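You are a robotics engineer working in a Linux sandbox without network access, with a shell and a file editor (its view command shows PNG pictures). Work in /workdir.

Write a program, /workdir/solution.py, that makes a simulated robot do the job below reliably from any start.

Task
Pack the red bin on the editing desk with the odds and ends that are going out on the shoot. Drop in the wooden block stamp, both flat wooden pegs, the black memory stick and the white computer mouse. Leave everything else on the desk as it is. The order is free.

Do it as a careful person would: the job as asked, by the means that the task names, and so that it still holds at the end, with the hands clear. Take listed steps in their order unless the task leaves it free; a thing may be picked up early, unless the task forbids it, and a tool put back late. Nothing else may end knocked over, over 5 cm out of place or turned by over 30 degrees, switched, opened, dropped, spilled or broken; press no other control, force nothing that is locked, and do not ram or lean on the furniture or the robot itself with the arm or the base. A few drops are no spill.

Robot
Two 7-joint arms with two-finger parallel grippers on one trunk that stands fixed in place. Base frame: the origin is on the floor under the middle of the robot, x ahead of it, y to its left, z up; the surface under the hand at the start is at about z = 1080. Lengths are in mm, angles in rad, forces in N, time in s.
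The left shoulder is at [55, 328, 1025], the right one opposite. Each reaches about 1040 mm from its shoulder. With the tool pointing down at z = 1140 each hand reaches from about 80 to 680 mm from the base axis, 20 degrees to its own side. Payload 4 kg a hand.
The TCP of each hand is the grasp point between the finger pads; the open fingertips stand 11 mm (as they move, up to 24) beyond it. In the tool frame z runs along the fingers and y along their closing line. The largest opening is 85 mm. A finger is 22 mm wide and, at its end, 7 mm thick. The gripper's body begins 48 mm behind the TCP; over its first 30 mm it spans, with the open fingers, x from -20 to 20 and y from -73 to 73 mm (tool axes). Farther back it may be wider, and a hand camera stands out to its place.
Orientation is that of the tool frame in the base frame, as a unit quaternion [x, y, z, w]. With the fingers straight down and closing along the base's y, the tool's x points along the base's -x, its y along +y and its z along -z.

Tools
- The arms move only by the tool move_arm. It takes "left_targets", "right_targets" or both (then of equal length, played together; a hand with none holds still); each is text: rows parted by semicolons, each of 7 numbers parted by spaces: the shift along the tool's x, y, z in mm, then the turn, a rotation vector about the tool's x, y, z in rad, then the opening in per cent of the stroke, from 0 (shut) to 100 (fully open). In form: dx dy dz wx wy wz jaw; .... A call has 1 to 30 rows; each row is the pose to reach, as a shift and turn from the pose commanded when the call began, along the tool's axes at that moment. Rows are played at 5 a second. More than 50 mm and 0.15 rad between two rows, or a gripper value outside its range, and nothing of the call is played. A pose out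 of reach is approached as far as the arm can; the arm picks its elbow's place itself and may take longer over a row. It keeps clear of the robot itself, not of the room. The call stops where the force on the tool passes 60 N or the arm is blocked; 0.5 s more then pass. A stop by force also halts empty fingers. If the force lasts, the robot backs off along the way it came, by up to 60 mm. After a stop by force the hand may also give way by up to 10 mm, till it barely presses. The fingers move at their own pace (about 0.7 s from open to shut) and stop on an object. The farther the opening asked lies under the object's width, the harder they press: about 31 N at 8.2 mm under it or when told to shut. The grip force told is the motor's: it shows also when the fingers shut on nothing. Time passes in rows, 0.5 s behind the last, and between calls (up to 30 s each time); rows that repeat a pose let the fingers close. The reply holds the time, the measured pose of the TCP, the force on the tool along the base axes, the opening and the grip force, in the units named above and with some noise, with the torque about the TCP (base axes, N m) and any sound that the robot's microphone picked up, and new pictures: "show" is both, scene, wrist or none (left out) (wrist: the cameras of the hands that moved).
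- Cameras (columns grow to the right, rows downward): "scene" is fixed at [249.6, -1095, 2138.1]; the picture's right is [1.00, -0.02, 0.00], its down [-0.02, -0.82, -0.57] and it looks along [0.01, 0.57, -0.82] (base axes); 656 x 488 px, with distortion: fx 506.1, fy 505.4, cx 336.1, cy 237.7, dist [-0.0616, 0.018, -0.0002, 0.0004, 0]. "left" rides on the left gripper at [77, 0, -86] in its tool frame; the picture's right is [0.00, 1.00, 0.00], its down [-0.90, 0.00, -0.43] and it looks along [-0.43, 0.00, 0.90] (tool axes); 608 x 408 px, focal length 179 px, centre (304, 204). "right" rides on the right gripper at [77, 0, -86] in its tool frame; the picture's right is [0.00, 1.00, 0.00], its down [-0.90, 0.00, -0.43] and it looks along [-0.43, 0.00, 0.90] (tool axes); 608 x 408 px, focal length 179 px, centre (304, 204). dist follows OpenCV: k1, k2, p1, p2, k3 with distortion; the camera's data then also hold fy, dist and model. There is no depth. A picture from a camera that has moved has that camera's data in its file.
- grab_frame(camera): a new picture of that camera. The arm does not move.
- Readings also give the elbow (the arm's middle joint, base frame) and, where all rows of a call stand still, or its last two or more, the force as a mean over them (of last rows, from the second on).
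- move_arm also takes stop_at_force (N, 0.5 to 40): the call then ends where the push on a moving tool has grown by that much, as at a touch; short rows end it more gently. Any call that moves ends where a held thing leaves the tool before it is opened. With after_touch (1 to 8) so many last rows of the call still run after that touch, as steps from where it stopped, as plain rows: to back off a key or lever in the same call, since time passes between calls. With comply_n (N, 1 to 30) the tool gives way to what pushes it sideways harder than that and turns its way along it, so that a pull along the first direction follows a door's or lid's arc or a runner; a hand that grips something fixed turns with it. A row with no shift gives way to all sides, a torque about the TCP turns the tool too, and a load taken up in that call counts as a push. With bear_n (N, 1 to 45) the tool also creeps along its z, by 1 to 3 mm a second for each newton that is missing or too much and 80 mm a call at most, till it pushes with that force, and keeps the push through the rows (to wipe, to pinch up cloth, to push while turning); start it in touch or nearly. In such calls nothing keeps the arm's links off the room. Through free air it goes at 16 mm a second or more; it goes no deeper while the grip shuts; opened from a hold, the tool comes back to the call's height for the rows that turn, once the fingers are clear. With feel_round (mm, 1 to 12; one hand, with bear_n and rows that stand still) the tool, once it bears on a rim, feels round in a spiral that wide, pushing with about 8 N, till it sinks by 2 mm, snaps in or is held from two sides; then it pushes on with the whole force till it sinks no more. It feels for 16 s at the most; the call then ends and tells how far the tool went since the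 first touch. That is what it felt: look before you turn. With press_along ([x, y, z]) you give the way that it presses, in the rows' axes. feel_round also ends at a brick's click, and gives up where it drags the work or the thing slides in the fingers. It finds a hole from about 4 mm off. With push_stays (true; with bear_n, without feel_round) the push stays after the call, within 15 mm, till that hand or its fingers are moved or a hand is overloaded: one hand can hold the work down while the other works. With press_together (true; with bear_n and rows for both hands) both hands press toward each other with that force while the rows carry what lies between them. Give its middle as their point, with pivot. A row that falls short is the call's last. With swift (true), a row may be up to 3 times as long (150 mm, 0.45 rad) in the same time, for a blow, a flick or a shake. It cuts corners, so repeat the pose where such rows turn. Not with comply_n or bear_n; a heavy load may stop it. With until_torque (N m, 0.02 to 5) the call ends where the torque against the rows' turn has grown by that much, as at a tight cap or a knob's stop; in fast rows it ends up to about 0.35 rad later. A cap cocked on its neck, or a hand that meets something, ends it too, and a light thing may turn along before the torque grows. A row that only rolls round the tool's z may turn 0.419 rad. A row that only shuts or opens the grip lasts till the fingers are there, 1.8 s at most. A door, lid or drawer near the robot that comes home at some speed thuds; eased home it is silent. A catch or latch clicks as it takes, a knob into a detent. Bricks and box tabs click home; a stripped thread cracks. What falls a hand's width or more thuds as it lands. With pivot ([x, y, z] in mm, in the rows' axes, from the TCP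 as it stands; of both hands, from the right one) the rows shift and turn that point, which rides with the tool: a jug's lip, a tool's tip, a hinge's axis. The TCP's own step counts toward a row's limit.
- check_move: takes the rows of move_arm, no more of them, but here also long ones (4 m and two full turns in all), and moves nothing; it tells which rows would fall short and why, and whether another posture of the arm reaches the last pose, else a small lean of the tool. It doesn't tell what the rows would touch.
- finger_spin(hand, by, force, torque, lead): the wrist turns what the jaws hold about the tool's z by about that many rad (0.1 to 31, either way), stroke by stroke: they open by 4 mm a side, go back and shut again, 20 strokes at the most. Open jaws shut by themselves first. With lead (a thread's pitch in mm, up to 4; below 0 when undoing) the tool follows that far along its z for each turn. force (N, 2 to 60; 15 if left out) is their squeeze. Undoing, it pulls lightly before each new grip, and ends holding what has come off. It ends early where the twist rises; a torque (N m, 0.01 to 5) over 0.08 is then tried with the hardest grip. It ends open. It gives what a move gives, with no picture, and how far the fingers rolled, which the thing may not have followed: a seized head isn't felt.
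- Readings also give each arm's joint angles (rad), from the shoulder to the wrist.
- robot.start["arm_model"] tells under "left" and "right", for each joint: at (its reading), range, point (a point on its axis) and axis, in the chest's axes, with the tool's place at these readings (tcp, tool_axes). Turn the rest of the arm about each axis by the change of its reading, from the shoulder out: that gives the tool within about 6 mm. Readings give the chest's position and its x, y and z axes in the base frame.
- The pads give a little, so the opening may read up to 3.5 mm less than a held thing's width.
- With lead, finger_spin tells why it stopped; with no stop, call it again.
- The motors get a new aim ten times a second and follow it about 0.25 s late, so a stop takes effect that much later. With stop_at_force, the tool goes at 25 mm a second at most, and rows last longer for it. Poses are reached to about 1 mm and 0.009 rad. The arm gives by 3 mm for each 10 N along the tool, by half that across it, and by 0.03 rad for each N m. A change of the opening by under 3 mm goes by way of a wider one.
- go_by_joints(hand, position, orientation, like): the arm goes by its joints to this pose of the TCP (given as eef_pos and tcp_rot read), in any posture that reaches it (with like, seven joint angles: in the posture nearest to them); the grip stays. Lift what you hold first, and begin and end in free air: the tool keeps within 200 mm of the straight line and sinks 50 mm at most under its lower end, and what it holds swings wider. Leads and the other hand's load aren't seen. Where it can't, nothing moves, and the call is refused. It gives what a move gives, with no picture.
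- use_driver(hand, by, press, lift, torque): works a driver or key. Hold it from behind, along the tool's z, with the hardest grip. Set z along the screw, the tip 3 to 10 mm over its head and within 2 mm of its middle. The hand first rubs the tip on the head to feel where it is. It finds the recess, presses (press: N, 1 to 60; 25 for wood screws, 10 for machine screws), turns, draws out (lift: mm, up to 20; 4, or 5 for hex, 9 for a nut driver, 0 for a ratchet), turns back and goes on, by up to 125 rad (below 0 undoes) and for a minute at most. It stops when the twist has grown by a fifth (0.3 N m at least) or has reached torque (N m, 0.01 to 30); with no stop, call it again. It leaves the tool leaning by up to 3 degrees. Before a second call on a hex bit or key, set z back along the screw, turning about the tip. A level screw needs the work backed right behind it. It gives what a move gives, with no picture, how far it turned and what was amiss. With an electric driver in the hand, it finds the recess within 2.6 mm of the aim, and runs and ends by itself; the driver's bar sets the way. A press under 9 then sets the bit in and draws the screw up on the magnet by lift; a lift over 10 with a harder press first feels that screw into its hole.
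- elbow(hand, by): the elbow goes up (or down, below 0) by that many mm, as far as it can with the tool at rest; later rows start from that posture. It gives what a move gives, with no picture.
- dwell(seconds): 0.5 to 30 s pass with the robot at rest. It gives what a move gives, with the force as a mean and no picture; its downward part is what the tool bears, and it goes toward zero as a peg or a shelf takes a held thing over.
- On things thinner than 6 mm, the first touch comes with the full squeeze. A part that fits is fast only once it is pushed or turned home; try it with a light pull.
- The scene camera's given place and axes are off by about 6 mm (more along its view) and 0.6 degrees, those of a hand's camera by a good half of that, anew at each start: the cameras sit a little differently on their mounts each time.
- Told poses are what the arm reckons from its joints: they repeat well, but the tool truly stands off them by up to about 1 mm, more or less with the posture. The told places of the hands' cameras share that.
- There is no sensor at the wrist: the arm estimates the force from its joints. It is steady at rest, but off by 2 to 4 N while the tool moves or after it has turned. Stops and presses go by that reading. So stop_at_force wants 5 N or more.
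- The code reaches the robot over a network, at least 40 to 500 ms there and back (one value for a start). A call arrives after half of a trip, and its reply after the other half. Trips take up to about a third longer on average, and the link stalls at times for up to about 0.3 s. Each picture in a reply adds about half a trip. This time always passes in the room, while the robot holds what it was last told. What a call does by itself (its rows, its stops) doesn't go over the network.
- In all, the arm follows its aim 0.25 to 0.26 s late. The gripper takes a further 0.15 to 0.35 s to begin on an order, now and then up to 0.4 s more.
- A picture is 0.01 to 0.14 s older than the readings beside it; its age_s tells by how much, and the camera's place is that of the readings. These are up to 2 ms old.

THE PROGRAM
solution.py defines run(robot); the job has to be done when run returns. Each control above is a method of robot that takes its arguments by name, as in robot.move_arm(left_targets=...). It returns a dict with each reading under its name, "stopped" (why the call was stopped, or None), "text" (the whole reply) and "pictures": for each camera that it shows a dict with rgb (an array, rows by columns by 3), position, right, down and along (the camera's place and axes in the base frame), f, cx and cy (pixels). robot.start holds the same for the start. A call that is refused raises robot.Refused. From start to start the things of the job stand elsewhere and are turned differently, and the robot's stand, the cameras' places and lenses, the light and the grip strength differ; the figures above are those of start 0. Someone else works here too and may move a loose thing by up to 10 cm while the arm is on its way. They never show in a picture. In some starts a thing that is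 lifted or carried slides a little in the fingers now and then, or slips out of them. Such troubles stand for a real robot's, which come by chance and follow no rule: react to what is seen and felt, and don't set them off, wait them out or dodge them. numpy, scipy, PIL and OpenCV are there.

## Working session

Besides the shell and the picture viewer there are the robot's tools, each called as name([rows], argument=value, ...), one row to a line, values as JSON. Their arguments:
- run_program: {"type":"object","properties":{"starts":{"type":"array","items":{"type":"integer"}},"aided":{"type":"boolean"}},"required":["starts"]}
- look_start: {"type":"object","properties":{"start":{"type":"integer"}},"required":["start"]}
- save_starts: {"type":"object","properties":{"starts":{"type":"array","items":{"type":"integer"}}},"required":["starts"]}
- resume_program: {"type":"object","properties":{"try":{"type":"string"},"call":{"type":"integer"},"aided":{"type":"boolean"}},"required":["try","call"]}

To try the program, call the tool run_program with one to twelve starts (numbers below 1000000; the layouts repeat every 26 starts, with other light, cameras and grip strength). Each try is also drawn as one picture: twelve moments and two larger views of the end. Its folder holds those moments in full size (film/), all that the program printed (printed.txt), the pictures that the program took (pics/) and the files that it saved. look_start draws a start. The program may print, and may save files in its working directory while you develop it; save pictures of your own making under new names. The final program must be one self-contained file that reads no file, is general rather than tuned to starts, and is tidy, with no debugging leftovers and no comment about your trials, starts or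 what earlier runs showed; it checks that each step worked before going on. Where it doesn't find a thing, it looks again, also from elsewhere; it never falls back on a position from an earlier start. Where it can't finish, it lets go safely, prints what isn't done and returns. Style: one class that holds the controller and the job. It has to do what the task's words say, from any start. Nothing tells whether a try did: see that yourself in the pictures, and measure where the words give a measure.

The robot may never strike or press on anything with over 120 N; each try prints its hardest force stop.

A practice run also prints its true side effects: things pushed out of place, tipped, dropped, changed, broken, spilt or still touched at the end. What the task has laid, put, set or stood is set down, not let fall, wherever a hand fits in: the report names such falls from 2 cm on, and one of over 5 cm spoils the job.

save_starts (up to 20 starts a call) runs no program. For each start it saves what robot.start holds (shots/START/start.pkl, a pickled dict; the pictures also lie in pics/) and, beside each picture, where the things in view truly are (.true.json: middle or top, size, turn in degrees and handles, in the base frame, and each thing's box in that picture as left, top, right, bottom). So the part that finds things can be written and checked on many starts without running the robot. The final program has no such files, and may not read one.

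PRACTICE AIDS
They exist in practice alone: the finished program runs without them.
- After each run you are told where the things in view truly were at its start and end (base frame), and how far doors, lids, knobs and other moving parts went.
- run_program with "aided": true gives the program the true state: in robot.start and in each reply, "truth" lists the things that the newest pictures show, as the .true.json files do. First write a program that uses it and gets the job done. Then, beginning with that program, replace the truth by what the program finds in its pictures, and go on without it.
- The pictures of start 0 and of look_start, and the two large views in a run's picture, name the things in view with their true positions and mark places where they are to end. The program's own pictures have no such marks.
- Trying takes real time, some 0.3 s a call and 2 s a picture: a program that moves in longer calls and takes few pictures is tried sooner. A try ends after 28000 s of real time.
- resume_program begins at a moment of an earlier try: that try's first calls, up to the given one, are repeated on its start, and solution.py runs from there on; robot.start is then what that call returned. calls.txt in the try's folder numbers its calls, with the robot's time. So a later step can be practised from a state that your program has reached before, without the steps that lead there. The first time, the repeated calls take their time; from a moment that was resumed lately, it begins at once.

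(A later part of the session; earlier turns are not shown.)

View /workdir/v/a.png

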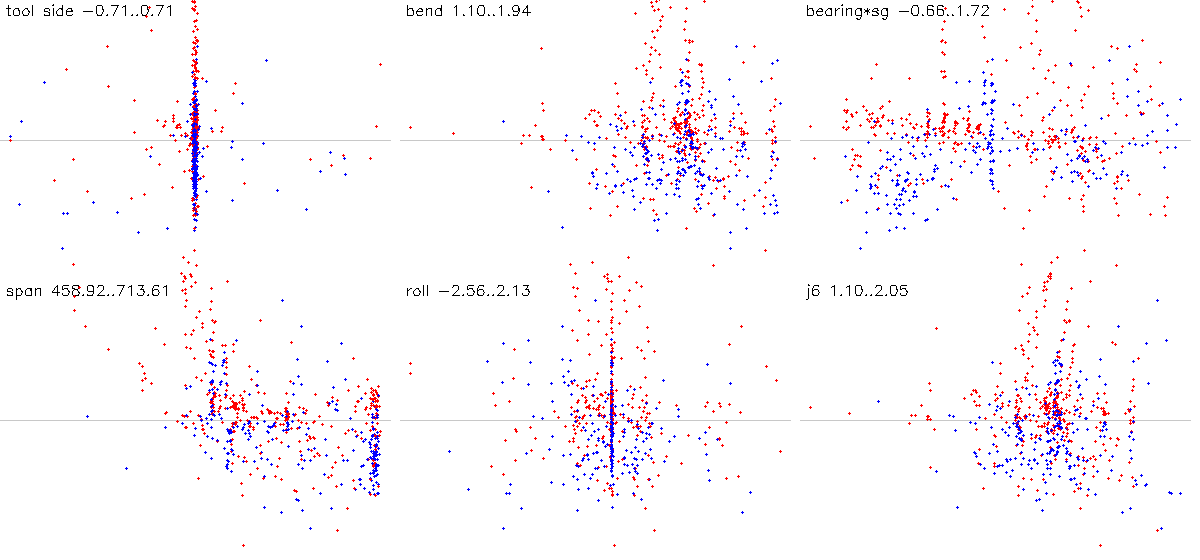

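```bash
cd /workdir && cat mk.sh && wc -l dev/*.py && cat dev/p0_head.py dev/p1_geom.py dev/p2_cam.py
```

```text
#!/bin/sh
cd /workdir; cat dev/p[0-9]*.py > sol.py; cat sol.py $@ > solution.py
   42 dev/base.py
   20 dev/d1.py
   35 dev/d2.py
   60 dev/d3.py
   12 dev/e1.py
   28 dev/e2.py
    4 dev/fin.py
   85 dev/p0_head.py
   61 dev/p1_geom.py
  227 dev/p2_cam.py
  187 dev/p3_find.py
  236 dev/p4_plan.py
  120 dev/p5_move.py
  232 dev/p6_job.py
    6 dev/r1.py
   18 dev/r2.py
 1373 total
"""Packs the stamp, both pegs, the black memory stick and the mouse into the red bin.

Lengths are in mm and places in the base frame. A hand pose is six numbers: the TCP,
the lean of the tool from straight down (a level rotation vector) and its spin.
"""
import itertools
from collections import Counter, namedtuple
from types import SimpleNamespace as Record

import cv2
import numpy as np
from scipy import ndimage, optimize
from scipy.spatial.transform import Rotation

DESK = 1080.0
SHELF_DEPTH, LOW_STRIP = 470.0, 130.0
BIN_HALF, BIN_HEIGHT, BIN_WALL, BIN_FLOOR, BIN_CORNER, BIN_TAPER = 150.0, 140.0, 7.0, 4.0, 8.0, 3.5
UPPER_ARM, FOREARM, HAND = 421.0, 314.5, 309.5
STROKE, REACH = 85.0, 920.0
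MOST_LEAN, MOST_ROLL = 1.0, 2.7
HOVER, LAST_STEP, TIP_GAP = 90.0, 16.0, 1.5
PADS = 12
LIKELY, SURE = 0.52, 0.64
ATTEMPTS, SEARCHES, MOST_MISSES = 40, 2, 4
UP = np.array([0.0, 0.0, 1.0])

# In the desk's axes (along its front edge from the bin, and into it): where to look from, and what to map.
STATIONS = [(400, 70), (230, 90), (210, 230), (0, 170), (-210, 200), (-350, 190), (-450, 70), (-240, 50)]
MAP_LOW, MAP_HIGH, MAP_STEP = np.array([-900, -20]), np.array([800, 560]), 10

# The cells of the bin's floor, in its own axes.
FLOOR_STEP = 2
FLOOR = np.moveaxis(np.mgrid[-136:137:FLOOR_STEP, -136:137:FLOOR_STEP], 0, -1)

# A way to grip. opening: that of the jaws coming in. width: that of the thing between them. twist, tilt,
# shift: how far the grip may stray from square, level and centred. turn: the hand's yaw from the thing's.
# aside: the grip's place on the thing's y axis.
Style = namedtuple("Style", "opening width twist tilt shift cost turn aside", defaults=(0.0, 0.0, 0.0))

# What is matched in pictures. half, level: its half axes and height. edge: how much its edges count beside
# its colour. colour, step: the map that shows it and its contrast there. aside: its place on the y axis.
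# neck: the length of the neck that a round part runs out into.
Part = namedtuple("Part", "round half level edge colour step aside neck", defaults=(0.0, 0.0))

# A way that a thing may lie. size: the box round it. level: the height of the grip. gain: evens out
# the kinds' scores. tip: how far from level it may be set down.
Kind = namedtuple("Kind", "name size level gain tip parts styles")
ACROSS = np.pi / 2
KINDS = [
    Kind("stamp", (64, 34, 78), 61, 1.5, 0.06,
         [Part(True, (15.5, 15.5, 16), 61, 1.0, "pale", 0.1), Part(False, (31, 16, 7), 10, 0.75, "pale", 0.1)],
         [Style(62, 31, 1.6, 0.2, 0)]),
    Kind("stamp", (64, 80, 32), 16, 1.45, 0.1,
         [Part(False, (31, 2.5, 16), 16, 0.0, "rubber", 0.2, -37), Part(True, (15, 16, 15), 16, 0.5, "pale", 0.08, 22, 27)],
         [Style(58, 31, 0.5, 0.12, 0, 0, ACROSS, 21), Style(85, 62, 0.2, 0.06, 0, 2, ACROSS, -29)]),
    Kind("peg", (74, 10, 13), 7, 1.0, 0.25,
         [Part(False, (37, 4.6, 4), 7, 0.55, "pale", 0.15)],
         [Style(40, 10, 0.4, 0.14, 18), Style(56, 10, 0.8, 0.1, 8, 0.5), Style(85, 74, 0.05, 0.04, 0, 8, ACROSS)]),
    Kind("stick", (68, 18, 9), 4, 1.05, 0.25,
         [Part(False, (19.5, 8.5, 4), 4, 0.55, "dark", 0.3)],
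         [Style(46, 18, 0.4, 0.08, 6), Style(62, 18, 0.75, 0.06, 3, 0.5), Style(85, 55, 0.15, 0.03, 0, 5, ACROSS)]),
    Kind("mouse", (112, 62, 29), 12, 1.0, 0.12,
         [Part(True, (56, 31, 15), 12, 0.55, "white", 0.25)],
         [Style(85, 60, 0.25, 0.08, 4)]),
]


class BinPacker:
    """The controller of one arm, its sight and the job."""

    def __init__(self, robot):
        self.robot = robot
        self.state = robot.start
        self.random = np.random.default_rng(0)
        self.hand = self.shoulder = self.ahead = self.roll_sign = None
        self.opening, self.roll_range = STROKE, MOST_ROLL
        self.load = np.zeros((0, 4))
        self.mount_error = np.zeros(6)
        self.wood_tone = np.array([0.35, 0.7, 6.0])
        self.bin = self.desk_axes = self.desk_origin = self.clutter = None
        self.through, self.shown, self.foreign, self.flat = 0, 0, 0, False
        self.covered = np.zeros(FLOOR.shape[:2], bool)
        self.missing = ["stamp", "peg", "peg", "stick", "mouse"]
        self.things, self.packed, self.misses = [], [], []

    # ------------------------------------------------------------------ geometry

    @staticmethod
    def unit(vectors):
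        return vectors / np.maximum(np.linalg.norm(vectors, axis=-1, keepdims=True), 1e-9)

    @staticmethod
    def flat_axes(yaw):
        """Rows: the level direction of this yaw, and the one to its left."""
        return np.array([[np.cos(yaw), np.sin(yaw)], [-np.sin(yaw), np.cos(yaw)]])

    @staticmethod
    def at_height(places, height):
        places = np.asarray(places, float)
        return np.concatenate([places, np.broadcast_to(height, places.shape[:-1])[..., None]], -1)

    @staticmethod
    def tool_axes(poses):
        """The tool's axes (columns) at these poses."""
        flat = poses.reshape(-1, 6)
        lean = Rotation.from_rotvec(flat[:, 3:6] * [1, 1, 0])
        spin = Rotation.from_rotvec(flat[:, 3:6] * [0, 0, 1])
        return ((lean * spin).as_matrix() * [1, -1, -1]).reshape(poses.shape[:-1] + (3, 3))

    def lean_of(self, direction):
        """The lean that turns the tool from straight down into this direction."""
        angle = np.arccos(np.clip(-direction[..., 2:], -1, 1))
        return self.unit(np.cross(-UP, direction))[..., :2] * angle

    def poses_of(self, axes, rough):
        """The poses at the origin that have these tool axes, their spins within half a turn of `rough`."""
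        lean = self.lean_of(axes[..., 2])
        side = Rotation.from_rotvec(self.at_height(-lean, 0)).apply(np.array(axes[..., 0]))
        spin = rough + self.wrap(np.arctan2(side[..., 1], side[..., 0]) - rough)
        return np.concatenate([0 * side, self.at_height(lean, spin)], -1)

    @staticmethod
    def tip_length(opening):
        """How far the fingertips stand beyond the TCP."""
        return np.interp(opening, [0, 26, 43, 60, 85], [24.0, 23.5, 22.0, 18.5, 11.0])

    def finger_balls(self, opening):
        """Balls (x, y, z, radius in tool axes) that cover the fingers; the pads come first."""
        tip, half, part = self.tip_length(opening), opening / 2, opening / STROKE
        pads = [(x, half + 4, tip - back, 4.0) for back in (4, 13) for x in (-7, 0, 7)]
        pads += [(x, half + 6, tip - back, 6.5) for back in (23, 34) for x in (-5, 5)]
        outer = np.linspace((half + 22, tip - 47), (55 + 8 * part, -63 - 24 * part), 5)
        inner = np.linspace((half + 6, tip - 45), (13, -76), 4)
        links = [(x, y, z, 9.5) for y, z in outer for x in (-6, 6)]
        links += [(x, y, z, 8.5) for y, z in inner for x in (-11, 0, 11)]
        one = np.array(pads + links)
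        return np.stack([one, one * [1, -1, 1, 1]], 1).reshape(-1, 4)

    def hand_balls(self, opening):
        """Balls that cover the fingers, the gripper's body, the cameras and the wrist."""
        body = [(0, 0, -68, 22), (0, -20, -80, 23), (0, 20, -80, 23)]
        body += [(0, 0, -back, 40) for back in range(115, 290, 28)] + [(0, 0, -HAND, 56)]
        body += [(-42, y, z, 15) for y in (-6, 6) for z in (-95, -112)]
        body += [(82, 0, -99, 22), (52, 0, -112, 12)] + [(60, y, -157, 26) for y in (-24, 0, 24)]
        return np.vstack([self.finger_balls(opening), body])

    # ------------------------------------------------------------------ pictures

    def make_view(self, picture, opening=None):
        """A picture with its camera model; `opening` marks a hand camera and masks the fingers."""
        rgb = np.ascontiguousarray(picture["rgb"]).astype(np.float32)
        view = Record(rgb=rgb, eye=np.array(picture["position"], float), on_hand=opening is not None,
                      axes=np.array([picture[k] for k in ("right", "down", "along")], float),
                      focal=np.array([picture["f"], picture.get("fy", picture["f"])], float),
                      centre=np.array([picture["cx"], picture["cy"]], float) - 0.5,
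                      dist=np.array(picture.get("dist", np.zeros(5)), float))
        clear = np.ones(rgb.shape[:2], np.uint8)
        if view.on_hand:
            view = self.remounted(view, self.mount_error)
            mount = np.array([[0, 1, 0], [-0.903, 0, -0.43], [-0.43, 0, 0.903]])
            balls = np.vstack([self.finger_balls(opening), self.load])
            balls[:, :3] = view.eye + (balls[:, :3] - [77, 0, -86]) @ mount.T @ view.axes
            self.blot(view, clear, balls)
            clear[int(view.centre[1] + 0.84 * view.focal[1]):] = 0
        view.clear = clear > 0
        red, green, blue = np.moveaxis(cv2.GaussianBlur(rgb, (0, 0), 0.8) + 4, -1, 0)
        view.tone = np.log(np.stack([red / green, green / blue, red + green + blue], -1))
        view.red = (red - green > 0.36 * red) & (green - blue < 0.3 * (red - green)) & view.clear
        return view

    def blot(self, view, mask, balls):
        """Clears the mask where these balls (x, y, z, radius) cover the picture."""
        for *middle, radius in balls:
            seen = view.axes @ (middle - view.eye)
            if seen[2] > 0.3 * np.linalg.norm(seen):
                pixel = view.centre + view.focal * seen[:2] / seen[2]
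                size = view.focal[0] * (radius + 4) * np.linalg.norm(seen) / seen[2] ** 2
                cv2.circle(mask, tuple(int(v) for v in pixel), int(size), 0, -1)

    @staticmethod
    def remounted(view, error):
        """The view with its camera shifted (mm) and turned (mrad) in its own axes."""
        turn = Rotation.from_rotvec(error[3:] / 1000).as_matrix()
        return Record(**{**vars(view), "eye": view.eye + error[:3] @ view.axes, "axes": turn @ view.axes})

    @staticmethod
    def project(view, points):
        """Pixels of points in the base frame; far outside for points that the camera can't see."""
        seen = (points - view.eye) @ view.axes.T
        ideal = seen[..., :2] / np.maximum(seen[..., 2:], 1e-3)
        square = np.minimum((ideal ** 2).sum(-1, keepdims=True), 2.0)
        pixels = ideal * (1 + view.dist[0] * square + view.dist[1] * square ** 2) * view.focal
        return np.where(seen[..., 2:] > 1, np.clip(pixels + view.centre, -9, 9999), -9)

    @staticmethod
    def back_project(view, pixels, height):
        """Where the rays through these pixels meet the level plane at this height."""
        bent = ideal = (np.asarray(pixels, float) - view.centre) / view.focal
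        for _ in range(3):
            square = (ideal ** 2).sum(-1, keepdims=True)
            ideal = bent / (1 + view.dist[0] * square + view.dist[1] * square ** 2)
        rays = ideal @ view.axes[:2] + view.axes[2]
        slope = rays[..., :2] / np.minimum(rays[..., 2:], -1e-3)
        return view.eye[:2] + slope * (np.asarray(height, float)[..., None] - view.eye[2])

    def sample(self, view, image, points):
        """The image's values at the pixels of these points, 0 outside the picture."""
        pixels = self.project(view, points).astype(np.float32)
        count = pixels.size // 2
        table = np.resize(pixels, (-(-count // 1024), 1024, 2))
        values = cv2.remap(np.asarray(image, np.float32), table, None, cv2.INTER_LINEAR)
        return values.reshape((-1,) + image.shape[2:])[:count].reshape(points.shape[:-1] + image.shape[2:])

    # ------------------------------------------------------------------ the bin and the desk

    def bin_outline(self, places, pose):
        """Level distance of places from the bin's outer wall, below 0 inside."""
        beyond = np.abs((places - pose[:2]) @ self.flat_axes(pose[2]).T) - (BIN_HALF - BIN_CORNER)
        outside = np.linalg.norm(np.maximum(beyond, 0), axis=-1)
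        return outside + np.minimum(beyond.max(-1), 0) - BIN_CORNER

    def fit_bin(self, views):
        """The pose (x, y, yaw) whose box best explains the outline of the red area, or None."""
        rays, middles = [], []
        heights = DESK + np.linspace(2, BIN_HEIGHT - 2.5, 18)
        for view in views:
            mask = cv2.morphologyEx(view.red.astype(np.uint8), cv2.MORPH_OPEN, np.ones((3, 3)))
            count, labels, stats, _ = cv2.connectedComponentsWithStats(mask)
            if count < 2 or stats[1:, 4].max() < 1500:
                continue
            parts = np.flatnonzero(stats[:, 4] > 0.15 * stats[1:, 4].max())[1:]
            mask = ndimage.binary_fill_holes(np.isin(labels, parts))
            rim = mask & ~ndimage.binary_erosion(mask) & ndimage.binary_erosion(view.clear, iterations=3)
            pixels = np.argwhere(rim)[:, ::-1]
            rays.append(self.back_project(view, pixels[::1 + len(pixels) // 200, None], heights))
            inner = self.back_project(view, np.argwhere(mask)[::50, ::-1], DESK + BIN_HEIGHT / 2)
            middles.append(np.median(inner, 0))
        if sum(len(part) for part in rays) < 40:
            return None
        rays = np.concatenate(rays)

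        def misses(pose):
            return (self.bin_outline(rays, pose) + np.linspace(BIN_TAPER, 0.8, len(heights))).min(1)

        def cost(pose, scale):
            miss = misses(pose) / scale
            moved = 0 if self.bin is None else np.linalg.norm(pose[:2] - self.bin[:2])
            return (np.mean(np.where(miss > 0, np.log1p(miss ** 2), miss ** 2 / (1 + miss ** 2)))
                    + 0.005 * np.log1p((moved / 10) ** 2) * 30 / scale)

        guesses = [(*np.median(middles, 0), yaw) for yaw in (0, 0.5, 1.0)]
        fits = []
        for pose in guesses + ([] if self.bin is None else [self.bin]):
            for scale in (30, 8, 2.5):
                corners = np.vstack([np.zeros(3), np.diag([1, 1, 0.006])]) * scale + pose
                found = optimize.minimize(cost, pose, (scale,), "Nelder-Mead",
                                          options=dict(initial_simplex=corners, xatol=0.1, fatol=1e-4))
                pose = found.x
            fits.append((found.fun, tuple(pose)))
        pose = np.array(min(fits)[1])
        if self.bin is not None:
            pose[2] = self.bin[2] + self.wrap(4 * (pose[2] - self.bin[2])) / 4
        return pose if np.mean(np.abs(misses(pose)) < 6) > 0.25 else None

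    def mark_colours(self, view):
        """Adds colour maps that are relative to the desk's wood, as this view shows it round the bin."""
        ground = self.at_height(self.bin[:2] + np.mgrid[-520:520:8, -520:520:8].reshape(2, -1).T, DESK)
        tone = self.sample(view, view.tone, ground)[self.sample(view, view.clear & ~view.red, ground) > 0.99]
        warm = tone[(tone[:, 0] > 0.12) & (tone[:, 0] < 0.7) & (tone[:, 1] > 0.35)]
        if len(warm) > 150:
            self.wood_tone = np.median(warm[warm[:, 1] >= np.percentile(warm[:, 1], 30)], 0)
        usual = self.wood_tone
        off = view.tone - usual
        redness = off[..., 0] - 0.3 * off[..., 1]
        view.wood = ((np.abs(redness) < 0.12) & (off[..., 1] > -0.3 * usual[1]) & (off[..., 1] < 0.45)
                     & (off[..., 2] > -0.9) & view.clear)
        wood = np.exp([usual[0], 0, -usual[1]])
        wood *= np.exp(usual[2]) / wood.sum()
        red, green, blue = np.moveaxis(cv2.GaussianBlur(view.rgb, (0, 0), 0.6) + 4, -1, 0)
        warmth = (red - blue) / (wood[0] - wood[2])
        faded = np.clip((0.52 - warmth * wood[0] / red) / 0.2, 0, 1)
        maps = dict(pale=(np.maximum(np.log(green / wood[1]) - 0.9 * faded, -1.0),
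                          (faded < 0.5) & (off[..., 0] < 0.2) & (off[..., 1] < 0.25) & (off[..., 2] > -0.45)),
                    dark=(-np.minimum(red / wood[0], 0.9),
                          (off[..., 2] < -0.3) & (warmth < 0.3) & (view.tone[..., 0] > -0.16)),
                    white=(np.minimum(blue / wood[0], 1.0), (blue > 0.55 * wood[0]) & (faded > 0.5)),
                    rubber=(np.clip(redness, 0, 0.6), redness > 0.16))
        mat = (off[..., 2] < -0.45) & (warmth < 0.2)
        pixels = np.dstack(np.meshgrid(*(np.arange(1.5, size, 4) for size in red.shape[::-1])))[:, :, None]
        rays = self.back_project(view, pixels, DESK + np.linspace(0, BIN_HEIGHT, 8))
        beside = cv2.resize(self.bin_outline(rays, self.bin).min(-1), red.shape[::-1])
        over_bin = self.bin_outline(view.eye[:2], self.bin) < -BIN_WALL
        box = view.red & (beside < 6) | (beside < 0) & (faded > 0.5) & ~over_bin
        view.desk = view.clear & (beside > 8)
        view.bare = view.wood & (off[..., 2] > -0.5) & (off[..., 1] < 0.2)
        view.foreign = (off[..., 2] < -0.65) | (faded > 0.5) | (off[..., 1] > 0.3)
        view.maps = {name: np.dstack([*pair, view.clear, box, view.wood | mat & (name != "dark")])
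                     .astype(np.float32) for name, pair in maps.items()}
        light = np.log(0.3 * green + 0.7 * blue + 8)
        square = (cv2.Scharr(light, -1, 1, 0) + 1j * cv2.Scharr(light, -1, 0, 1)) ** 2
        grain = np.percentile(np.abs(square)[view.clear], 33)
        tensor = cv2.GaussianBlur(np.dstack([square.real, square.imag, np.abs(square)]), (0, 0), 0.9)
        view.edges = tensor[..., :2] / (tensor[..., 2:] + 3 * grain + 0.5)

    def find_desk_edge(self, views):
        """Sets the desk's axes (along it, into it) and its origin on the front edge before the bin."""
        toward = np.arctan2(*(self.bin[:2] - self.shoulder[:2])[::-1])
        places = self.bin[:2] + np.mgrid[-700:700:4, -700:700:4].reshape(2, -1).T
        ground = self.at_height(places, DESK)
        wood = sum(self.sample(view, view.wood, ground) for view in views)
        seen = sum(self.sample(view, view.clear & ~view.red, ground) for view in views)
        places, share = places[seen > 0.5] - self.bin[:2], wood[seen > 0.5] / seen[seen > 0.5]
        lines = []
        for yaw in toward + np.radians(np.arange(-70, 70, 0.5)):
            depth = places @ self.flat_axes(yaw)[0]
            rows = np.histogram(depth, np.arange(-480, -40, 4), weights=share - 0.5)[0]
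            step = np.convolve(rows, [1] * 8 + [-1] * 8, "valid")
            lines.append((step.max(), yaw, 4 * step.argmax() - 448))
        _, facing, offset = max(lines)
        self.desk_axes = self.flat_axes(facing - np.pi / 2)
        self.desk_origin = self.bin[:2] + offset * self.desk_axes[1]

    def on_desk(self, places):
        return (places[..., :2] - self.desk_origin) @ self.desk_axes.T

    def from_desk(self, places):
        return np.asarray(places, float) @ self.desk_axes + self.desk_origin

    def desk_grid(self, low, high, step):
        """The places of a grid in the desk's axes: its rows go into the desk, its columns along it."""
        along, deep = np.meshgrid(np.arange(low[0], high[0], step), np.arange(low[1], high[1], step))
        return self.from_desk(np.stack([along, deep], -1))

    def calibrate(self, views):
        """Finds how the hand camera truly sits, from marks on the desk that several views share."""
        step, low = 1.5, np.array([-700, 10])
        ground = self.at_height(self.desk_grid(low, (750, 520), step), DESK)
        maps, pairs = [], []
        for view in views:
            light = self.sample(view, view.tone[..., 2], ground)
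            usable = self.sample(view, view.clear & ~view.red, ground) > 0.99
            usable &= np.linalg.norm(ground[..., :2] - view.eye[:2], axis=-1) < 1.3 * (view.eye[2] - DESK)
            detail = 128 + 120 * np.tanh(4 * (light - cv2.GaussianBlur(light, (0, 0), 5)))
            maps.append((view, detail.astype(np.uint8), cv2.erode(usable.astype(np.uint8), np.ones((21, 21)))))
        for (one, first, usable), (other, second, also) in itertools.combinations(maps, 2):
            marks = cv2.goodFeaturesToTrack(first, 120, 0.01, 10, mask=usable & also, blockSize=9)
            if marks is None:
                continue
            moved = cv2.calcOpticalFlowPyrLK(first, second, marks, None, winSize=(21, 21), maxLevel=1)[0]
            back = cv2.calcOpticalFlowPyrLK(second, first, moved, None, winSize=(21, 21), maxLevel=1)[0]
            good = (np.linalg.norm(back - marks, axis=-1) < 0.3) & (np.linalg.norm(moved - marks, axis=-1) < 10)
            ends = [self.at_height(self.from_desk(low + step * cells[good]), DESK) for cells in (marks, moved)]
            pairs.append((one, self.project(one, ends[0]), other, self.project(other, ends[1])))

        def misses(error):
            parts = []
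            for one, here, other, there in pairs:
                one, other = self.remounted(one, error), self.remounted(other, error)
                place = self.back_project(one, here, DESK)
                miss = place - self.back_project(other, there, DESK)
                parallax = self.unit((one.eye[:2] - place) / (one.eye[2] - DESK)
                                     - (other.eye[:2] - place) / (other.eye[2] - DESK))
                parts += [0.6 * (miss * parallax).sum(-1), (miss * parallax[:, ::-1] * [1, -1]).sum(-1)]
            return np.concatenate(parts + [np.zeros(1)])

        error = np.zeros(6)
        for scale in (3.0, 1.0, 0.4):
            error = optimize.minimize(
                lambda e: np.log1p((misses(e) / scale) ** 2).sum() + 2 * ((e / [3, 3, 3, 6, 6, 6]) ** 2).sum(),
                error, method="BFGS", options=dict(gtol=0.05, maxiter=25)).x
        self.mount_error = self.mount_error + error
        return [self.remounted(view, error) for view in views]
```

```bash
cd /workdir && cat dev/p3_find.py dev/p4_plan.py
```

```text
    # ------------------------------------------------------------------ the things

    @staticmethod
    def outline(part, slope):
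        """Points (complex, in the part's axes) on its outline as seen along `slope`, just within it
        on its upper side, and their normals. They come in four groups: each end and each side."""
        a, b, c = part.half
        if part.round:
            normals = np.exp(1j * np.pi / 12 * (np.arange(24) - 2.5))
            down = np.clip(-1.4 * normals.imag - 0.4, 0, 1) * (part.neck > 0)
            normals = np.where(down > 0, 0.96 * np.sign(normals.real) - 0.27j, normals)
            rise = c * (normals * slope.conj()).real
            points = a * a * normals.real + 1j * b * b * normals.imag + c * rise * slope
            points *= (1 - 0.52 * down) / np.sqrt((a * normals.real) ** 2 + (b * normals.imag) ** 2 + rise ** 2)
            return points - 1j * part.neck * down, 0.65 * points - 1j * part.neck * down, normals
        spread = np.linspace(-1, 1, 6)
        points = np.concatenate([a + 0.3j * b * spread, 0.85 * a * spread + 1j * b])
        points, normals = np.concatenate([points, -points]), np.repeat([1, 1j, -1, -1j], 6)
        return points + c * slope * np.sign((normals * slope.conj()).real), points + c * slope, normals

    def match(self, view, part, poses):
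        """How well (up to 1) the view shows the part at poses (x, y, yaw); nan where it is hidden."""
        middle, turn = poses[:, :1] + 1j * poses[:, 1:2], np.exp(1j * poses[:, 2:])
        height = view.eye[2] - DESK - part.level
        slope = (middle - complex(*view.eye[:2])) / height
        outer, inner, normals = self.outline(part, slope / turn)
        gap = np.clip(1.7 * height * np.hypot(np.abs(slope), 1) / view.focal[0], 2.2, 4.2)
        probes = [inner - gap * normals, outer + gap * normals, outer + 13 * normals, outer, outer + 1j * normals]
        probes = middle + turn * np.stack(probes)
        probes = self.at_height(np.stack([probes.real, probes.imag], -1), DESK + part.level)
        inside, outside, around = self.sample(view, view.maps[part.colour], probes[:3])
        shown = (inside[..., 2] > 0.99) & (outside[..., 2] > 0.99) & (inside[..., 3] < 0.5)
        count = np.maximum(shown.sum(-1), 1)
        tangent = self.unit(self.project(view, probes[4]) - self.project(view, probes[3])) @ [1, -1j]
        sharp = -(self.sample(view, view.edges, probes[3]) @ [1, 1j] * tangent ** 2).real
        contrast = np.tanh((inside[..., 0] - outside[..., 0]) / part.step)
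        marks = part.edge * np.minimum(1.5 * sharp, 1) + (1 - part.edge) * contrast
        groups = np.where(shown, marks, 0.45).reshape(len(poses), 4, 6).mean(-1)
        coloured = (inside[..., 1] * shown).sum(-1) / count
        bare = ((around[..., 3] + around[..., 4] + 0.5 - 0.5 * around[..., 2]) * shown).sum(-1) / count
        score = 0.7 * groups.mean(-1) + 0.3 * groups.min(-1)
        score *= np.minimum(coloured / 0.55, 1) * np.minimum(bare / 0.6, 1)
        return np.where((shown.mean(-1) > 0.55) & (np.abs(slope[:, 0]) < 1.8), score, np.nan)

    def joint_match(self, views, part, poses):
        """The mean match of the views that show these poses; slanting views count less."""
        scores = np.array([self.match(view, part, poses) for view in views])
        rays = self.unit(np.array([view.eye for view in views]) - [*poses[0, :2], DESK + part.level])
        weights = np.isfinite(scores) * rays[:, 2:] ** 5
        scores = np.nan_to_num(scores).clip(0)
        weights *= 0.3 + scores
        return (scores * weights).sum(0) / (weights.sum(0) + 0.04)

    def seeds(self, view, part):
        """The poses on the desk that look most like the part in one view."""
        step = max(part.half[1] / 5, 3.0)
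        centre = self.on_desk(view.eye)
        low, high = np.maximum(centre - 600, [-900, -12]), np.minimum(centre + 600, [900, SHELF_DEPTH])
        if np.any(high - low < 4 * step):
            return []
        top = part.level if part.round else part.level + part.half[2]
        ground = self.at_height(self.desk_grid(low, high, step), DESK + top)
        colour, fits, clear, _, bare = np.moveaxis(self.sample(view, view.maps[part.colour], ground), -1, 0)
        core, around, bare = (cv2.GaussianBlur(image, (0, 0), share * max(part.half[1], 4) / step)
                              for image, share in ((colour, 0.3), (colour, 1.8), (bare, 3.0)))
        if part.edge < 0.6:
            appeal = (core - around - 0.3 * part.step) * (fits > 0.5)
        else:
            edges = np.linalg.norm(self.sample(view, view.edges, ground), axis=-1)
            appeal = (cv2.GaussianBlur(edges, (0, 0), 3.5) - 0.2) * (cv2.blur(fits, (7, 7)) > 0.6)
        ground = ground[..., :2]
        likely = (appeal > 0) & (clear > 0.5) & (bare > 0.2) & (self.bin_outline(ground, self.bin) > 0)
        likely &= np.linalg.norm(ground - view.eye[:2], axis=-1) < 1.8 * (view.eye[2] - DESK - part.level)
        places = ground[likely & (np.linalg.norm(ground - self.shoulder[:2], axis=-1) < REACH)]
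        if not len(places):
            return []
        yaws = np.linspace(0, np.pi, int(1 + min(5 * part.half[0] / part.half[1] - 5, 23)), endpoint=False)
        poses = np.column_stack([np.repeat(places, len(yaws), 0), np.tile(yaws, len(places))])
        spine = np.linspace(-1, 1, 7) * (part.half[0] - part.half[1]) * np.exp(1j * poses[:, 2:])
        spine = self.on_desk(poses[:, None, :2] + np.stack([spine.real, spine.imag], -1))
        along = ndimage.map_coordinates(appeal, ((spine - low) / step).T[::-1], order=1)
        poses = poses[np.argsort(-np.sort(along, axis=0)[1:4].sum(0))[:3000]]
        scores = np.nan_to_num(self.match(view, part, poses))
        found = []
        while len(found) < 4 and scores.max() > 0.3:
            found.append(poses[scores.argmax()])
            scores[np.linalg.norm(poses[:, :2] - found[-1][:2], axis=-1) < 25] = 0
        return found

    def detect(self, views, kind):
        """The things of this kind that the views show on the desk, the likeliest first."""
        found, fitted = [], []
        first = kind.parts[0]
        steps = np.mgrid[-1:2, -1:2, -1:2].reshape(3, -1).T * [1, 1, 1 / first.half[0]]
        for pose in [pose for view in views for pose in self.seeds(view, first)]:
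            if any(np.linalg.norm(pose[:2] - place) < 8 for place in fitted):
                continue
            showing = [view for view in views if np.isfinite(self.match(view, first, pose[None])[0])]
            for spread in (3.0, 1.5, 1.0, 0.6, 0.3):
                scores = self.joint_match(showing, first, pose + spread * steps)
                pose = pose + spread * steps[scores.argmax()]
            yaws, scores = pose[2:], scores.max(keepdims=True)
            if len(kind.parts) > 1:
                second = kind.parts[1]
                turns = np.arange(0, 180, 5) if first.round else np.add.outer([0, 180], np.arange(-6, 7, 2))
                yaws = pose[2] + np.radians(turns.ravel())
                places = pose[:2] + (second.aside - first.aside) * self.flat_axes(yaws)[1].T
                scores = scores ** 0.5 * self.joint_match(showing, second, np.column_stack([places, yaws])) ** 0.5
            yaw, score = yaws[scores.argmax()], kind.gain * scores.max()
            found.append(Record(kind=kind, place=pose[:2] - first.aside * self.flat_axes(yaw)[1], yaw=yaw, score=score))
            if score > SURE:
                fitted.append(pose[:2])
        return self.distinct([thing for thing in found if self.on_desk(thing.place)[1] > 3])

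    def gone(self, thing, views):
        """Whether the views that have a good sight of the thing's place show that it isn't there."""
        part = thing.kind.parts[0]
        pose = np.array([[*(thing.place + part.aside * self.flat_axes(thing.yaw)[1]), thing.yaw]])
        sights = [view for view in views if np.hypot(*(view.eye[:2] - thing.place)) < 190]
        scores = np.array([self.match(view, part, pose) for view in sights])
        return np.isfinite(scores).any() and np.nanmax(scores) < 0.3

    def overlap(self, one, other):
        return min(self.box_distance(np.array([*a.place, DESK]), b) for a, b in ((one, other), (other, one))) < 3

    def distinct(self, things):
        """The things, the likeliest first, without those that lie where a likelier one does."""
        kept = []
        for thing in sorted(things, key=lambda thing: -thing.score):
            if not any(self.overlap(thing, other) for other in kept):
                kept.append(thing)
        return kept

    def sure_things(self):
        return [thing for thing in self.things if thing.score > SURE]

    def forget(self, thing):
        self.things = [other for other in self.things if other is not thing]

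    def update(self, views):
        """Brings the things on the desk and the map up to date; gives the things that these views show."""
        seen = self.distinct([thing for kind in KINDS if kind.name in self.missing
                              for thing in self.detect(views, kind) if thing.score > LIKELY])
        for thing in self.things:
            if self.gone(thing, views):
                thing.score = min(thing.score, LIKELY)
            if any(other.kind is thing.kind and self.overlap(thing, other)
                   and other.score + 0.15 > min(thing.score, 0.9) for other in seen):
                self.forget(thing)
        self.things = self.distinct(seen + self.things)
        self.map_clutter(views)
        return seen

    def map_clutter(self, views):
        """Maps what else stands on the desk: where no view shows bare wood, as high as none sees through."""
        ground = self.desk_grid(MAP_LOW, MAP_HIGH, MAP_STEP)
        levels = np.arange(0, 400, MAP_STEP)[:, None, None]
        cells = self.at_height(np.broadcast_to(ground, levels.shape[:1] + ground.shape), DESK + levels)
        for view in views:
            bare = ndimage.binary_erosion(view.bare).astype(np.uint8)
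            for thing in self.sure_things():
                self.blot(view, bare, self.thing_balls(thing))
            self.through += self.sample(view, bare, cells) > 0.5
            self.shown += self.sample(view, view.desk, cells[0])
            self.foreign += self.sample(view, ndimage.binary_dilation(view.foreign) & view.desk, cells[0])
        depth = self.on_desk(ground)[..., 1]
        standing = (self.through[0] == 0) & (self.foreign > 0.55 * self.shown + 0.1) & (depth > 15)
        standing &= self.bin_outline(ground, self.bin) > 15
        open_air = ndimage.minimum_filter1d(self.through > 0, 3, axis=0, origin=-1)
        open_air |= levels > np.where(depth < LOW_STRIP, 20, 220)
        patches = ndimage.label(ndimage.binary_opening(standing, iterations=2))[0]
        for thing in self.sure_things():
            apart = self.box_distance(cells[0], thing)
            self.flat |= apart < 14
            under = patches[apart < 0].max(initial=0)
            if thing.kind.name == "mouse" and under:
                self.flat |= ndimage.binary_dilation(patches == under, iterations=3) & (apart < 260)
        heights = MAP_STEP * open_air.argmax(0) * standing * np.logical_not(self.flat)
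        unseen = (levels < ndimage.grey_dilation(heights, 5)) & (levels > 50) & (self.through == 0)
        solid = (levels < heights) | unseen | (depth > SHELF_DEPTH) & (levels < 260)
        self.clutter = MAP_STEP * (ndimage.distance_transform_edt(~solid) - 0.5)

    def clutter_distance(self, points):
        along, deep = np.moveaxis(self.on_desk(points) - MAP_LOW, -1, 0)
        index = np.stack([points[..., 2] - DESK, deep, along]) / MAP_STEP
        return ndimage.map_coordinates(self.clutter, index, order=1, mode="nearest")

    # ------------------------------------------------------------------ room and reach

    def arm_shape(self, poses, axes):
        """The elbow, the wrist and how far (mm) each pose lies beyond the arm's easy range."""
        wrist = poses[..., :3] - HAND * axes[..., 2]
        span = np.linalg.norm(wrist - self.shoulder, axis=-1, keepdims=True)
        line = (wrist - self.shoulder) / span
        foot = np.minimum((UPPER_ARM ** 2 + span ** 2 - FOREARM ** 2) / (2 * span), UPPER_ARM)
        rise = self.unit(UP - line[..., 2:] * line)
        elbow = self.shoulder + foot * line + np.sqrt(UPPER_ARM ** 2 - foot ** 2) * rise
        forearm = self.unit(wrist - elbow)
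        bend = np.arccos(np.clip((forearm * axes[..., 2]).sum(-1), -1, 1))
        hinge = np.cross(forearm, axes[..., 2])
        roll = np.arctan2(-(hinge * axes[..., 0]).sum(-1), -(hinge * axes[..., 1]).sum(-1))
        rough = poses[..., 5] - self.bearing(wrist)
        roll = rough + self.wrap(-roll - rough)
        beyond = [span[..., 0] - 712, 300 * (bend - 1.93), 300 * (0.45 - bend),
                  200 * (np.abs(roll) - self.roll_range), 300 * (np.linalg.norm(poses[..., 3:5], axis=-1) - MOST_LEAN),
                  170 - np.linalg.norm((wrist - self.shoulder)[..., :2], axis=-1)]
        return elbow, wrist, np.maximum(beyond, 0).sum(0)

    @staticmethod
    def wrap(angle):
        return (angle + np.pi) % (2 * np.pi) - np.pi

    def bearing(self, points):
        """The yaw of points as seen from the shoulder, with no jump on the desk's side."""
        away = points[..., :2] - self.shoulder[:2]
        return self.ahead + self.wrap(np.arctan2(away[..., 1], away[..., 0]) - self.ahead)

    def box_distance(self, points, thing):
        """Distance of points from the box round a thing, below 0 inside."""
        length, width, height = thing.kind.size
        level = np.abs((points[..., :2] - thing.place) @ self.flat_axes(thing.yaw).T)
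        a, b, c = level[..., 0] - length / 2, level[..., 1] - width / 2, points[..., 2] - DESK - height
        outside = np.sqrt(np.maximum(a, 0) ** 2 + np.maximum(b, 0) ** 2 + np.maximum(c, 0) ** 2)
        return outside + np.minimum(np.maximum(np.maximum(a, b), c), 0)

    def room_distance(self, points, without=None):
        """Distance of points from the bin's walls, the clutter, the shelf and the things."""
        wall = np.abs(self.bin_outline(points[..., :2], self.bin) + BIN_WALL / 2) - BIN_WALL / 2
        above = points[..., 2] - DESK - BIN_HEIGHT
        distance = np.where(above > 0, np.hypot(np.maximum(wall, 0), above), wall)
        if self.clutter is not None:
            distance = np.minimum(distance, self.clutter_distance(points))
        for thing in self.sure_things() + self.packed:
            if thing is not without:
                distance = np.minimum(distance, self.box_distance(points, thing))
        return distance

    def body_points(self, poses, balls):
        """The middles and radii of the balls of hand and arm, and the excess over the arm's range."""
        axes = self.tool_axes(poses)
        elbow, wrist, beyond = self.arm_shape(poses, axes)
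        hand = poses[..., None, :3] + balls[:, :3] @ np.swapaxes(axes, -1, -2)
        arm = [self.shoulder + share * (elbow - self.shoulder) for share in np.linspace(0.35, 1, 9)]
        arm += [elbow + share * (wrist - elbow) for share in (0.25, 0.5, 0.75)]
        points = np.concatenate([hand, np.stack(arm, -2)], -2)
        return points, np.concatenate([balls[:, 3], np.full(9, 78.0), np.full(3, 60.0)]), beyond

    def clearance(self, poses, balls, without=None):
        """Each ball's gap to the room and to the desk top, and the excess over the arm's range."""
        points, radii, beyond = self.body_points(poses, balls)
        return self.room_distance(points, without) - radii, points[..., 2] - DESK - radii, beyond

    def easy_pose(self, point, roll=0.0, lean=0.0):
        """The pose at this point that leans out as little as the arm allows, and by `lean` at least."""
        bearing = self.bearing(np.asarray(point))
        poses = np.array([[*point, angle * np.sin(bearing), -angle * np.cos(bearing), bearing]
                          for angle in np.arange(lean, MOST_LEAN, 0.02)])
        return poses[np.argmin(self.arm_shape(poses, self.tool_axes(poses))[2])] + [0, 0, 0, 0, 0, roll]

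    # ------------------------------------------------------------------ paths

    def moving_balls(self):
        """The balls of the hand, as wide as it is or is about to be, and of its load."""
        return np.vstack([self.hand_balls(max(self.opening, self.read("opening"))), self.load])

    def plan_path(self, start, goal, margin):
        """Waypoints from start to goal that keep their distance, and the least gap on the way."""
        balls = self.moving_balls()
        scale = np.array([1, 1, 1, 200, 200, 80.0])
        hang = (balls[:, 2] + balls[:, 3]).max()
        top = DESK + BIN_HEIGHT + hang + margin
        steps = np.linspace(0, 5, 41)[1:-1]
        blend = np.stack([np.interp(steps, np.arange(6), row) for row in np.eye(6)], 1)

        def trouble(poses):
            room, desk, beyond = self.clearance(poses, balls)
            cost = np.maximum(margin - room.min(-1), 0) ** 2 + np.maximum(margin - desk.min(-1), 0) ** 2
            cost += 8 * np.maximum(8 - room.min(-1), 0) ** 2 + 10 * beyond ** 2
            if len(self.load):
                cost += 0.2 * np.maximum(70 - self.on_desk(poses)[..., 1], 0) ** 2
            return cost

        def cost(flat):
            knots = np.vstack([start * scale, flat.reshape(4, 6), goal * scale])
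            probes = (blend @ knots + 0.5 * np.vstack([np.zeros(6), np.eye(6)])[:, None]) / scale
            troubles = trouble(probes)
            legs = np.diff(knots, axis=0)
            slope = blend.T[1:-1] @ ((troubles[1:] - troubles[0]).T / 0.5) - 0.02 * np.diff(legs, axis=0)
            return troubles[0].sum() + 0.01 * (legs ** 2).sum(), slope.ravel()

        def raised(pose):
            roll = pose[5] - self.bearing(pose)
            return self.easy_pose([*pose[:2], max(pose[2], top)], roll)

        seeds = [np.linspace(start, goal, 6)[1:-1], np.linspace(raised(start), raised(goal), 4)]
        plans = [optimize.minimize(cost, (seed * scale).ravel(), jac=True, method="L-BFGS-B",
                                   options=dict(maxfun=70, ftol=1e-4)) for seed in seeds]
        best = min(plans, key=lambda plan: plan.fun)
        knots = np.vstack([start, best.x.reshape(4, 6) / scale, goal])
        return knots[1:], self.clearance(blend @ knots, balls)[0].min()

    # ------------------------------------------------------------------ gripping and setting down

    def best_choice(self, cost, low, high):
        """The numbers between low and high that cost least, by random search round the best so far."""
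        low, high = np.array(low, float), np.array(high, float)
        choices = self.random.uniform(low, high, (500, len(low)))
        for spread in (0.12, 0.07, 0.04, 0.02, 0.01):
            best = choices[np.argsort(cost(choices))[:12]]
            near = np.repeat(best, 12, 0) + self.random.normal(size=(144, len(low))) * spread * (high - low)
            choices = np.vstack([best, np.clip(near, low, high)])
        costs = cost(choices)
        return choices[costs.argmin()], costs.min()

    def heading_poses(self, heading, tilt, pitch, place):
        """Poses at the origin, tool x toward `heading`, tips pitched that way and tilted round it."""
        lean = (tilt - 1j * pitch) * np.exp(1j * heading)
        bearing = self.bearing(place)
        return np.column_stack([np.zeros((len(lean), 3)), lean.real, lean.imag,
                                bearing + self.wrap(heading - bearing)])

    def way_in(self, poses, slant, height):
        """For each pose: one `height` above it, drawn back along the tool by `slant`; one just above; itself."""
        along = self.tool_axes(poses)[..., 2]
        back = UP + slant[:, None] * (along / along[:, 2:] - UP)
        lifts = np.stack([LAST_STEP * UP + (height - LAST_STEP) * back, LAST_STEP * UP + 0 * back, 0 * back])
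        return poses + np.concatenate([lifts, 0 * lifts], -1)

    def way_cost(self, ways, balls, without=None):
        """The cost of coming too near to anything, or to the arm's limits, on these ways in."""
        room, desk, beyond = self.clearance(np.stack([ways[0], (ways[0] + ways[1]) / 2, ways[2]]), balls, without)
        gap = np.minimum(room.min(-1), desk[..., PADS:len(balls) - len(self.load)].min(-1) + 5).min(0)
        return (np.maximum(22 - gap, 0) / 8) ** 2 + 3 * np.maximum(7 - gap, 0) + beyond.max(0), gap

    def grip_ways(self, thing, style, choices):
        """The ways in for choices of (end for end, twist, pitch, tilt, shift along the thing, slant)."""
        flip, twist, pitch, tilt, shift, slant = choices.T
        heading = thing.yaw + style.turn + np.pi * (flip > 0.5) + twist
        poses = self.heading_poses(heading, tilt, pitch, thing.place)
        level = thing.kind.level
        hold = min(level - TIP_GAP, 22)
        steep = np.tan(np.abs(pitch) + 1e-6)
        ahead = (np.minimum(hold / steep, 22 / np.cos(pitch) - hold * steep) - hold * steep) / 2
        side = np.where(pitch < 0, -1, 1)
        corner = (complex(*thing.place) + 1j * style.aside * np.exp(1j * thing.yaw) + shift * np.exp(1j * (heading - twist))
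                  - side * ahead * np.exp(1j * heading))
        axes = self.tool_axes(poses)
        height = DESK + level - hold + (style.opening / 2 + 7) * np.abs(axes[:, 2, 1])
        poses[:, :3] = (np.column_stack([corner.real, corner.imag, height]) + 11 * side[:, None] * axes[..., 0]
                        - self.tip_length(style.width) * axes[..., 2])
        poses[:, :2] -= hold * axes[:, 2:, 1] * axes[:, :2, 1]
        return self.way_in(poses, slant, HOVER - level + hold)

    def plan_grip(self, thing):
        """The best way to take the thing: its style, choice of numbers and cost.
        Where a grip has missed before, a random bias leads to another one."""
        grips = []
        for style in thing.kind.styles:
            balls = self.hand_balls(style.opening)
            bias = self.misses_at(thing) * self.random.normal(size=6) * [1, 2, 1, 0, 0.1, 0]

            def cost(choices):
                _, twist, pitch, tilt, shift, slant = choices.T
                ways = self.grip_ways(thing, style, choices)
                roll = ways[2, :, 5] - self.bearing(thing.place)
                return (self.way_cost(ways, balls, thing)[0] + style.cost + 3 * pitch ** 2 + 150 * tilt ** 2
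                        + (twist / 0.4) ** 2 * (style.twist < 1.5) + (shift / 8) ** 2 + 0.08 * roll ** 2
                        + 0.2 * (slant - 0.5) ** 2 + (choices - [0.5, 0, 0, 0, 0, 0]) @ bias)

            span = np.array([style.twist, 0.9, style.tilt, style.shift])
            choice, value = self.best_choice(cost, [0, *-span, 0], [1, *span, 1])
            grips.append(Record(thing=thing, style=style, choice=choice, cost=value))
        return min(grips, key=lambda grip: grip.cost)

    def grip_way(self, grip):
        """The way in for a grip, and its least gap."""
        ways = self.grip_ways(grip.thing, grip.style, grip.choice[None])
        return ways[:, 0], self.way_cost(ways, self.hand_balls(grip.style.opening), grip.thing)[1][0]

    def misses_at(self, thing):
        return sum(np.linalg.norm(place - thing.place) < 20 for place in self.misses)

    def thing_balls(self, thing):
        """Balls (x, y, z, radius) that fill the box round a thing."""
        size = np.array(thing.kind.size, float)
        radius = size.min() / 2
        lines = [np.linspace(radius, side - radius, int(np.ceil(side / radius / 2.01))) for side in size]
        grid = np.array(list(itertools.product(*lines))) - size * [0.5, 0.5, 0]
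        return np.column_stack([thing.place + grid[:, :2] @ self.flat_axes(thing.yaw), DESK + grid[:, 2],
                                np.full(len(grid), radius)])

    def plan_setting(self, thing, taken, opening):
        """The way in that sets the held thing down on free floor in the bin, about as level as it lay
        at the pose `taken`; and the thing as it will lie there."""
        balls = np.vstack([self.hand_balls(opening), self.load])
        held = self.tool_axes(taken)
        feet = np.vstack([self.finger_balls(self.read("opening"))[:PADS], self.load])
        crowd = cv2.GaussianBlur(self.covered.astype(float), (0, 0), 4)
        tip = thing.kind.tip

        def ways_of(choices):
            turned = (Rotation.from_rotvec(choices[:, 3:6] * [1, 1, 0])
                      * Rotation.from_rotvec(choices[:, 2:3] * UP)).as_matrix() @ held
            spots = self.bin[:2] + choices[:, :2] @ self.flat_axes(self.bin[2])
            poses = self.poses_of(turned, self.bearing(spots))
            points = feet[:, :3] @ np.swapaxes(turned, -1, -2)
            poses[:, :2] = spots - points[:, PADS:, :2].mean(1)
            poses[:, 2] = DESK + BIN_FLOOR - (points[..., 2] - feet[:, 3]).min(1)
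            return self.way_in(poses, choices[:, 5], HOVER), spots, points + poses[:, None, :3]

        def cost(choices):
            ways, spots, points = ways_of(choices)
            roll = ways[2, :, 5] - self.bearing(spots)
            value = (self.way_cost(ways, balls)[0] + (choices[:, 3:5] ** 2).sum(-1) / tip ** 2
                     - np.linalg.norm(choices[:, :2], axis=-1) / 80 + 0.08 * roll ** 2)
            cells = ((points[..., :2] - self.bin[:2]) @ self.flat_axes(self.bin[2]).T - FLOOR[0, 0]) / FLOOR_STEP
            return value + 8 * ndimage.map_coordinates(crowd, cells.T, order=1).max(0)

        span = np.array([115, 115, np.pi, tip, tip])
        choice, _ = self.best_choice(cost, [*-span, 0], [*span, 1])
        ways, spots, _ = ways_of(choice[None])
        return ways[:, 0], Record(kind=thing.kind, place=spots[0], yaw=thing.yaw + choice[2])
```

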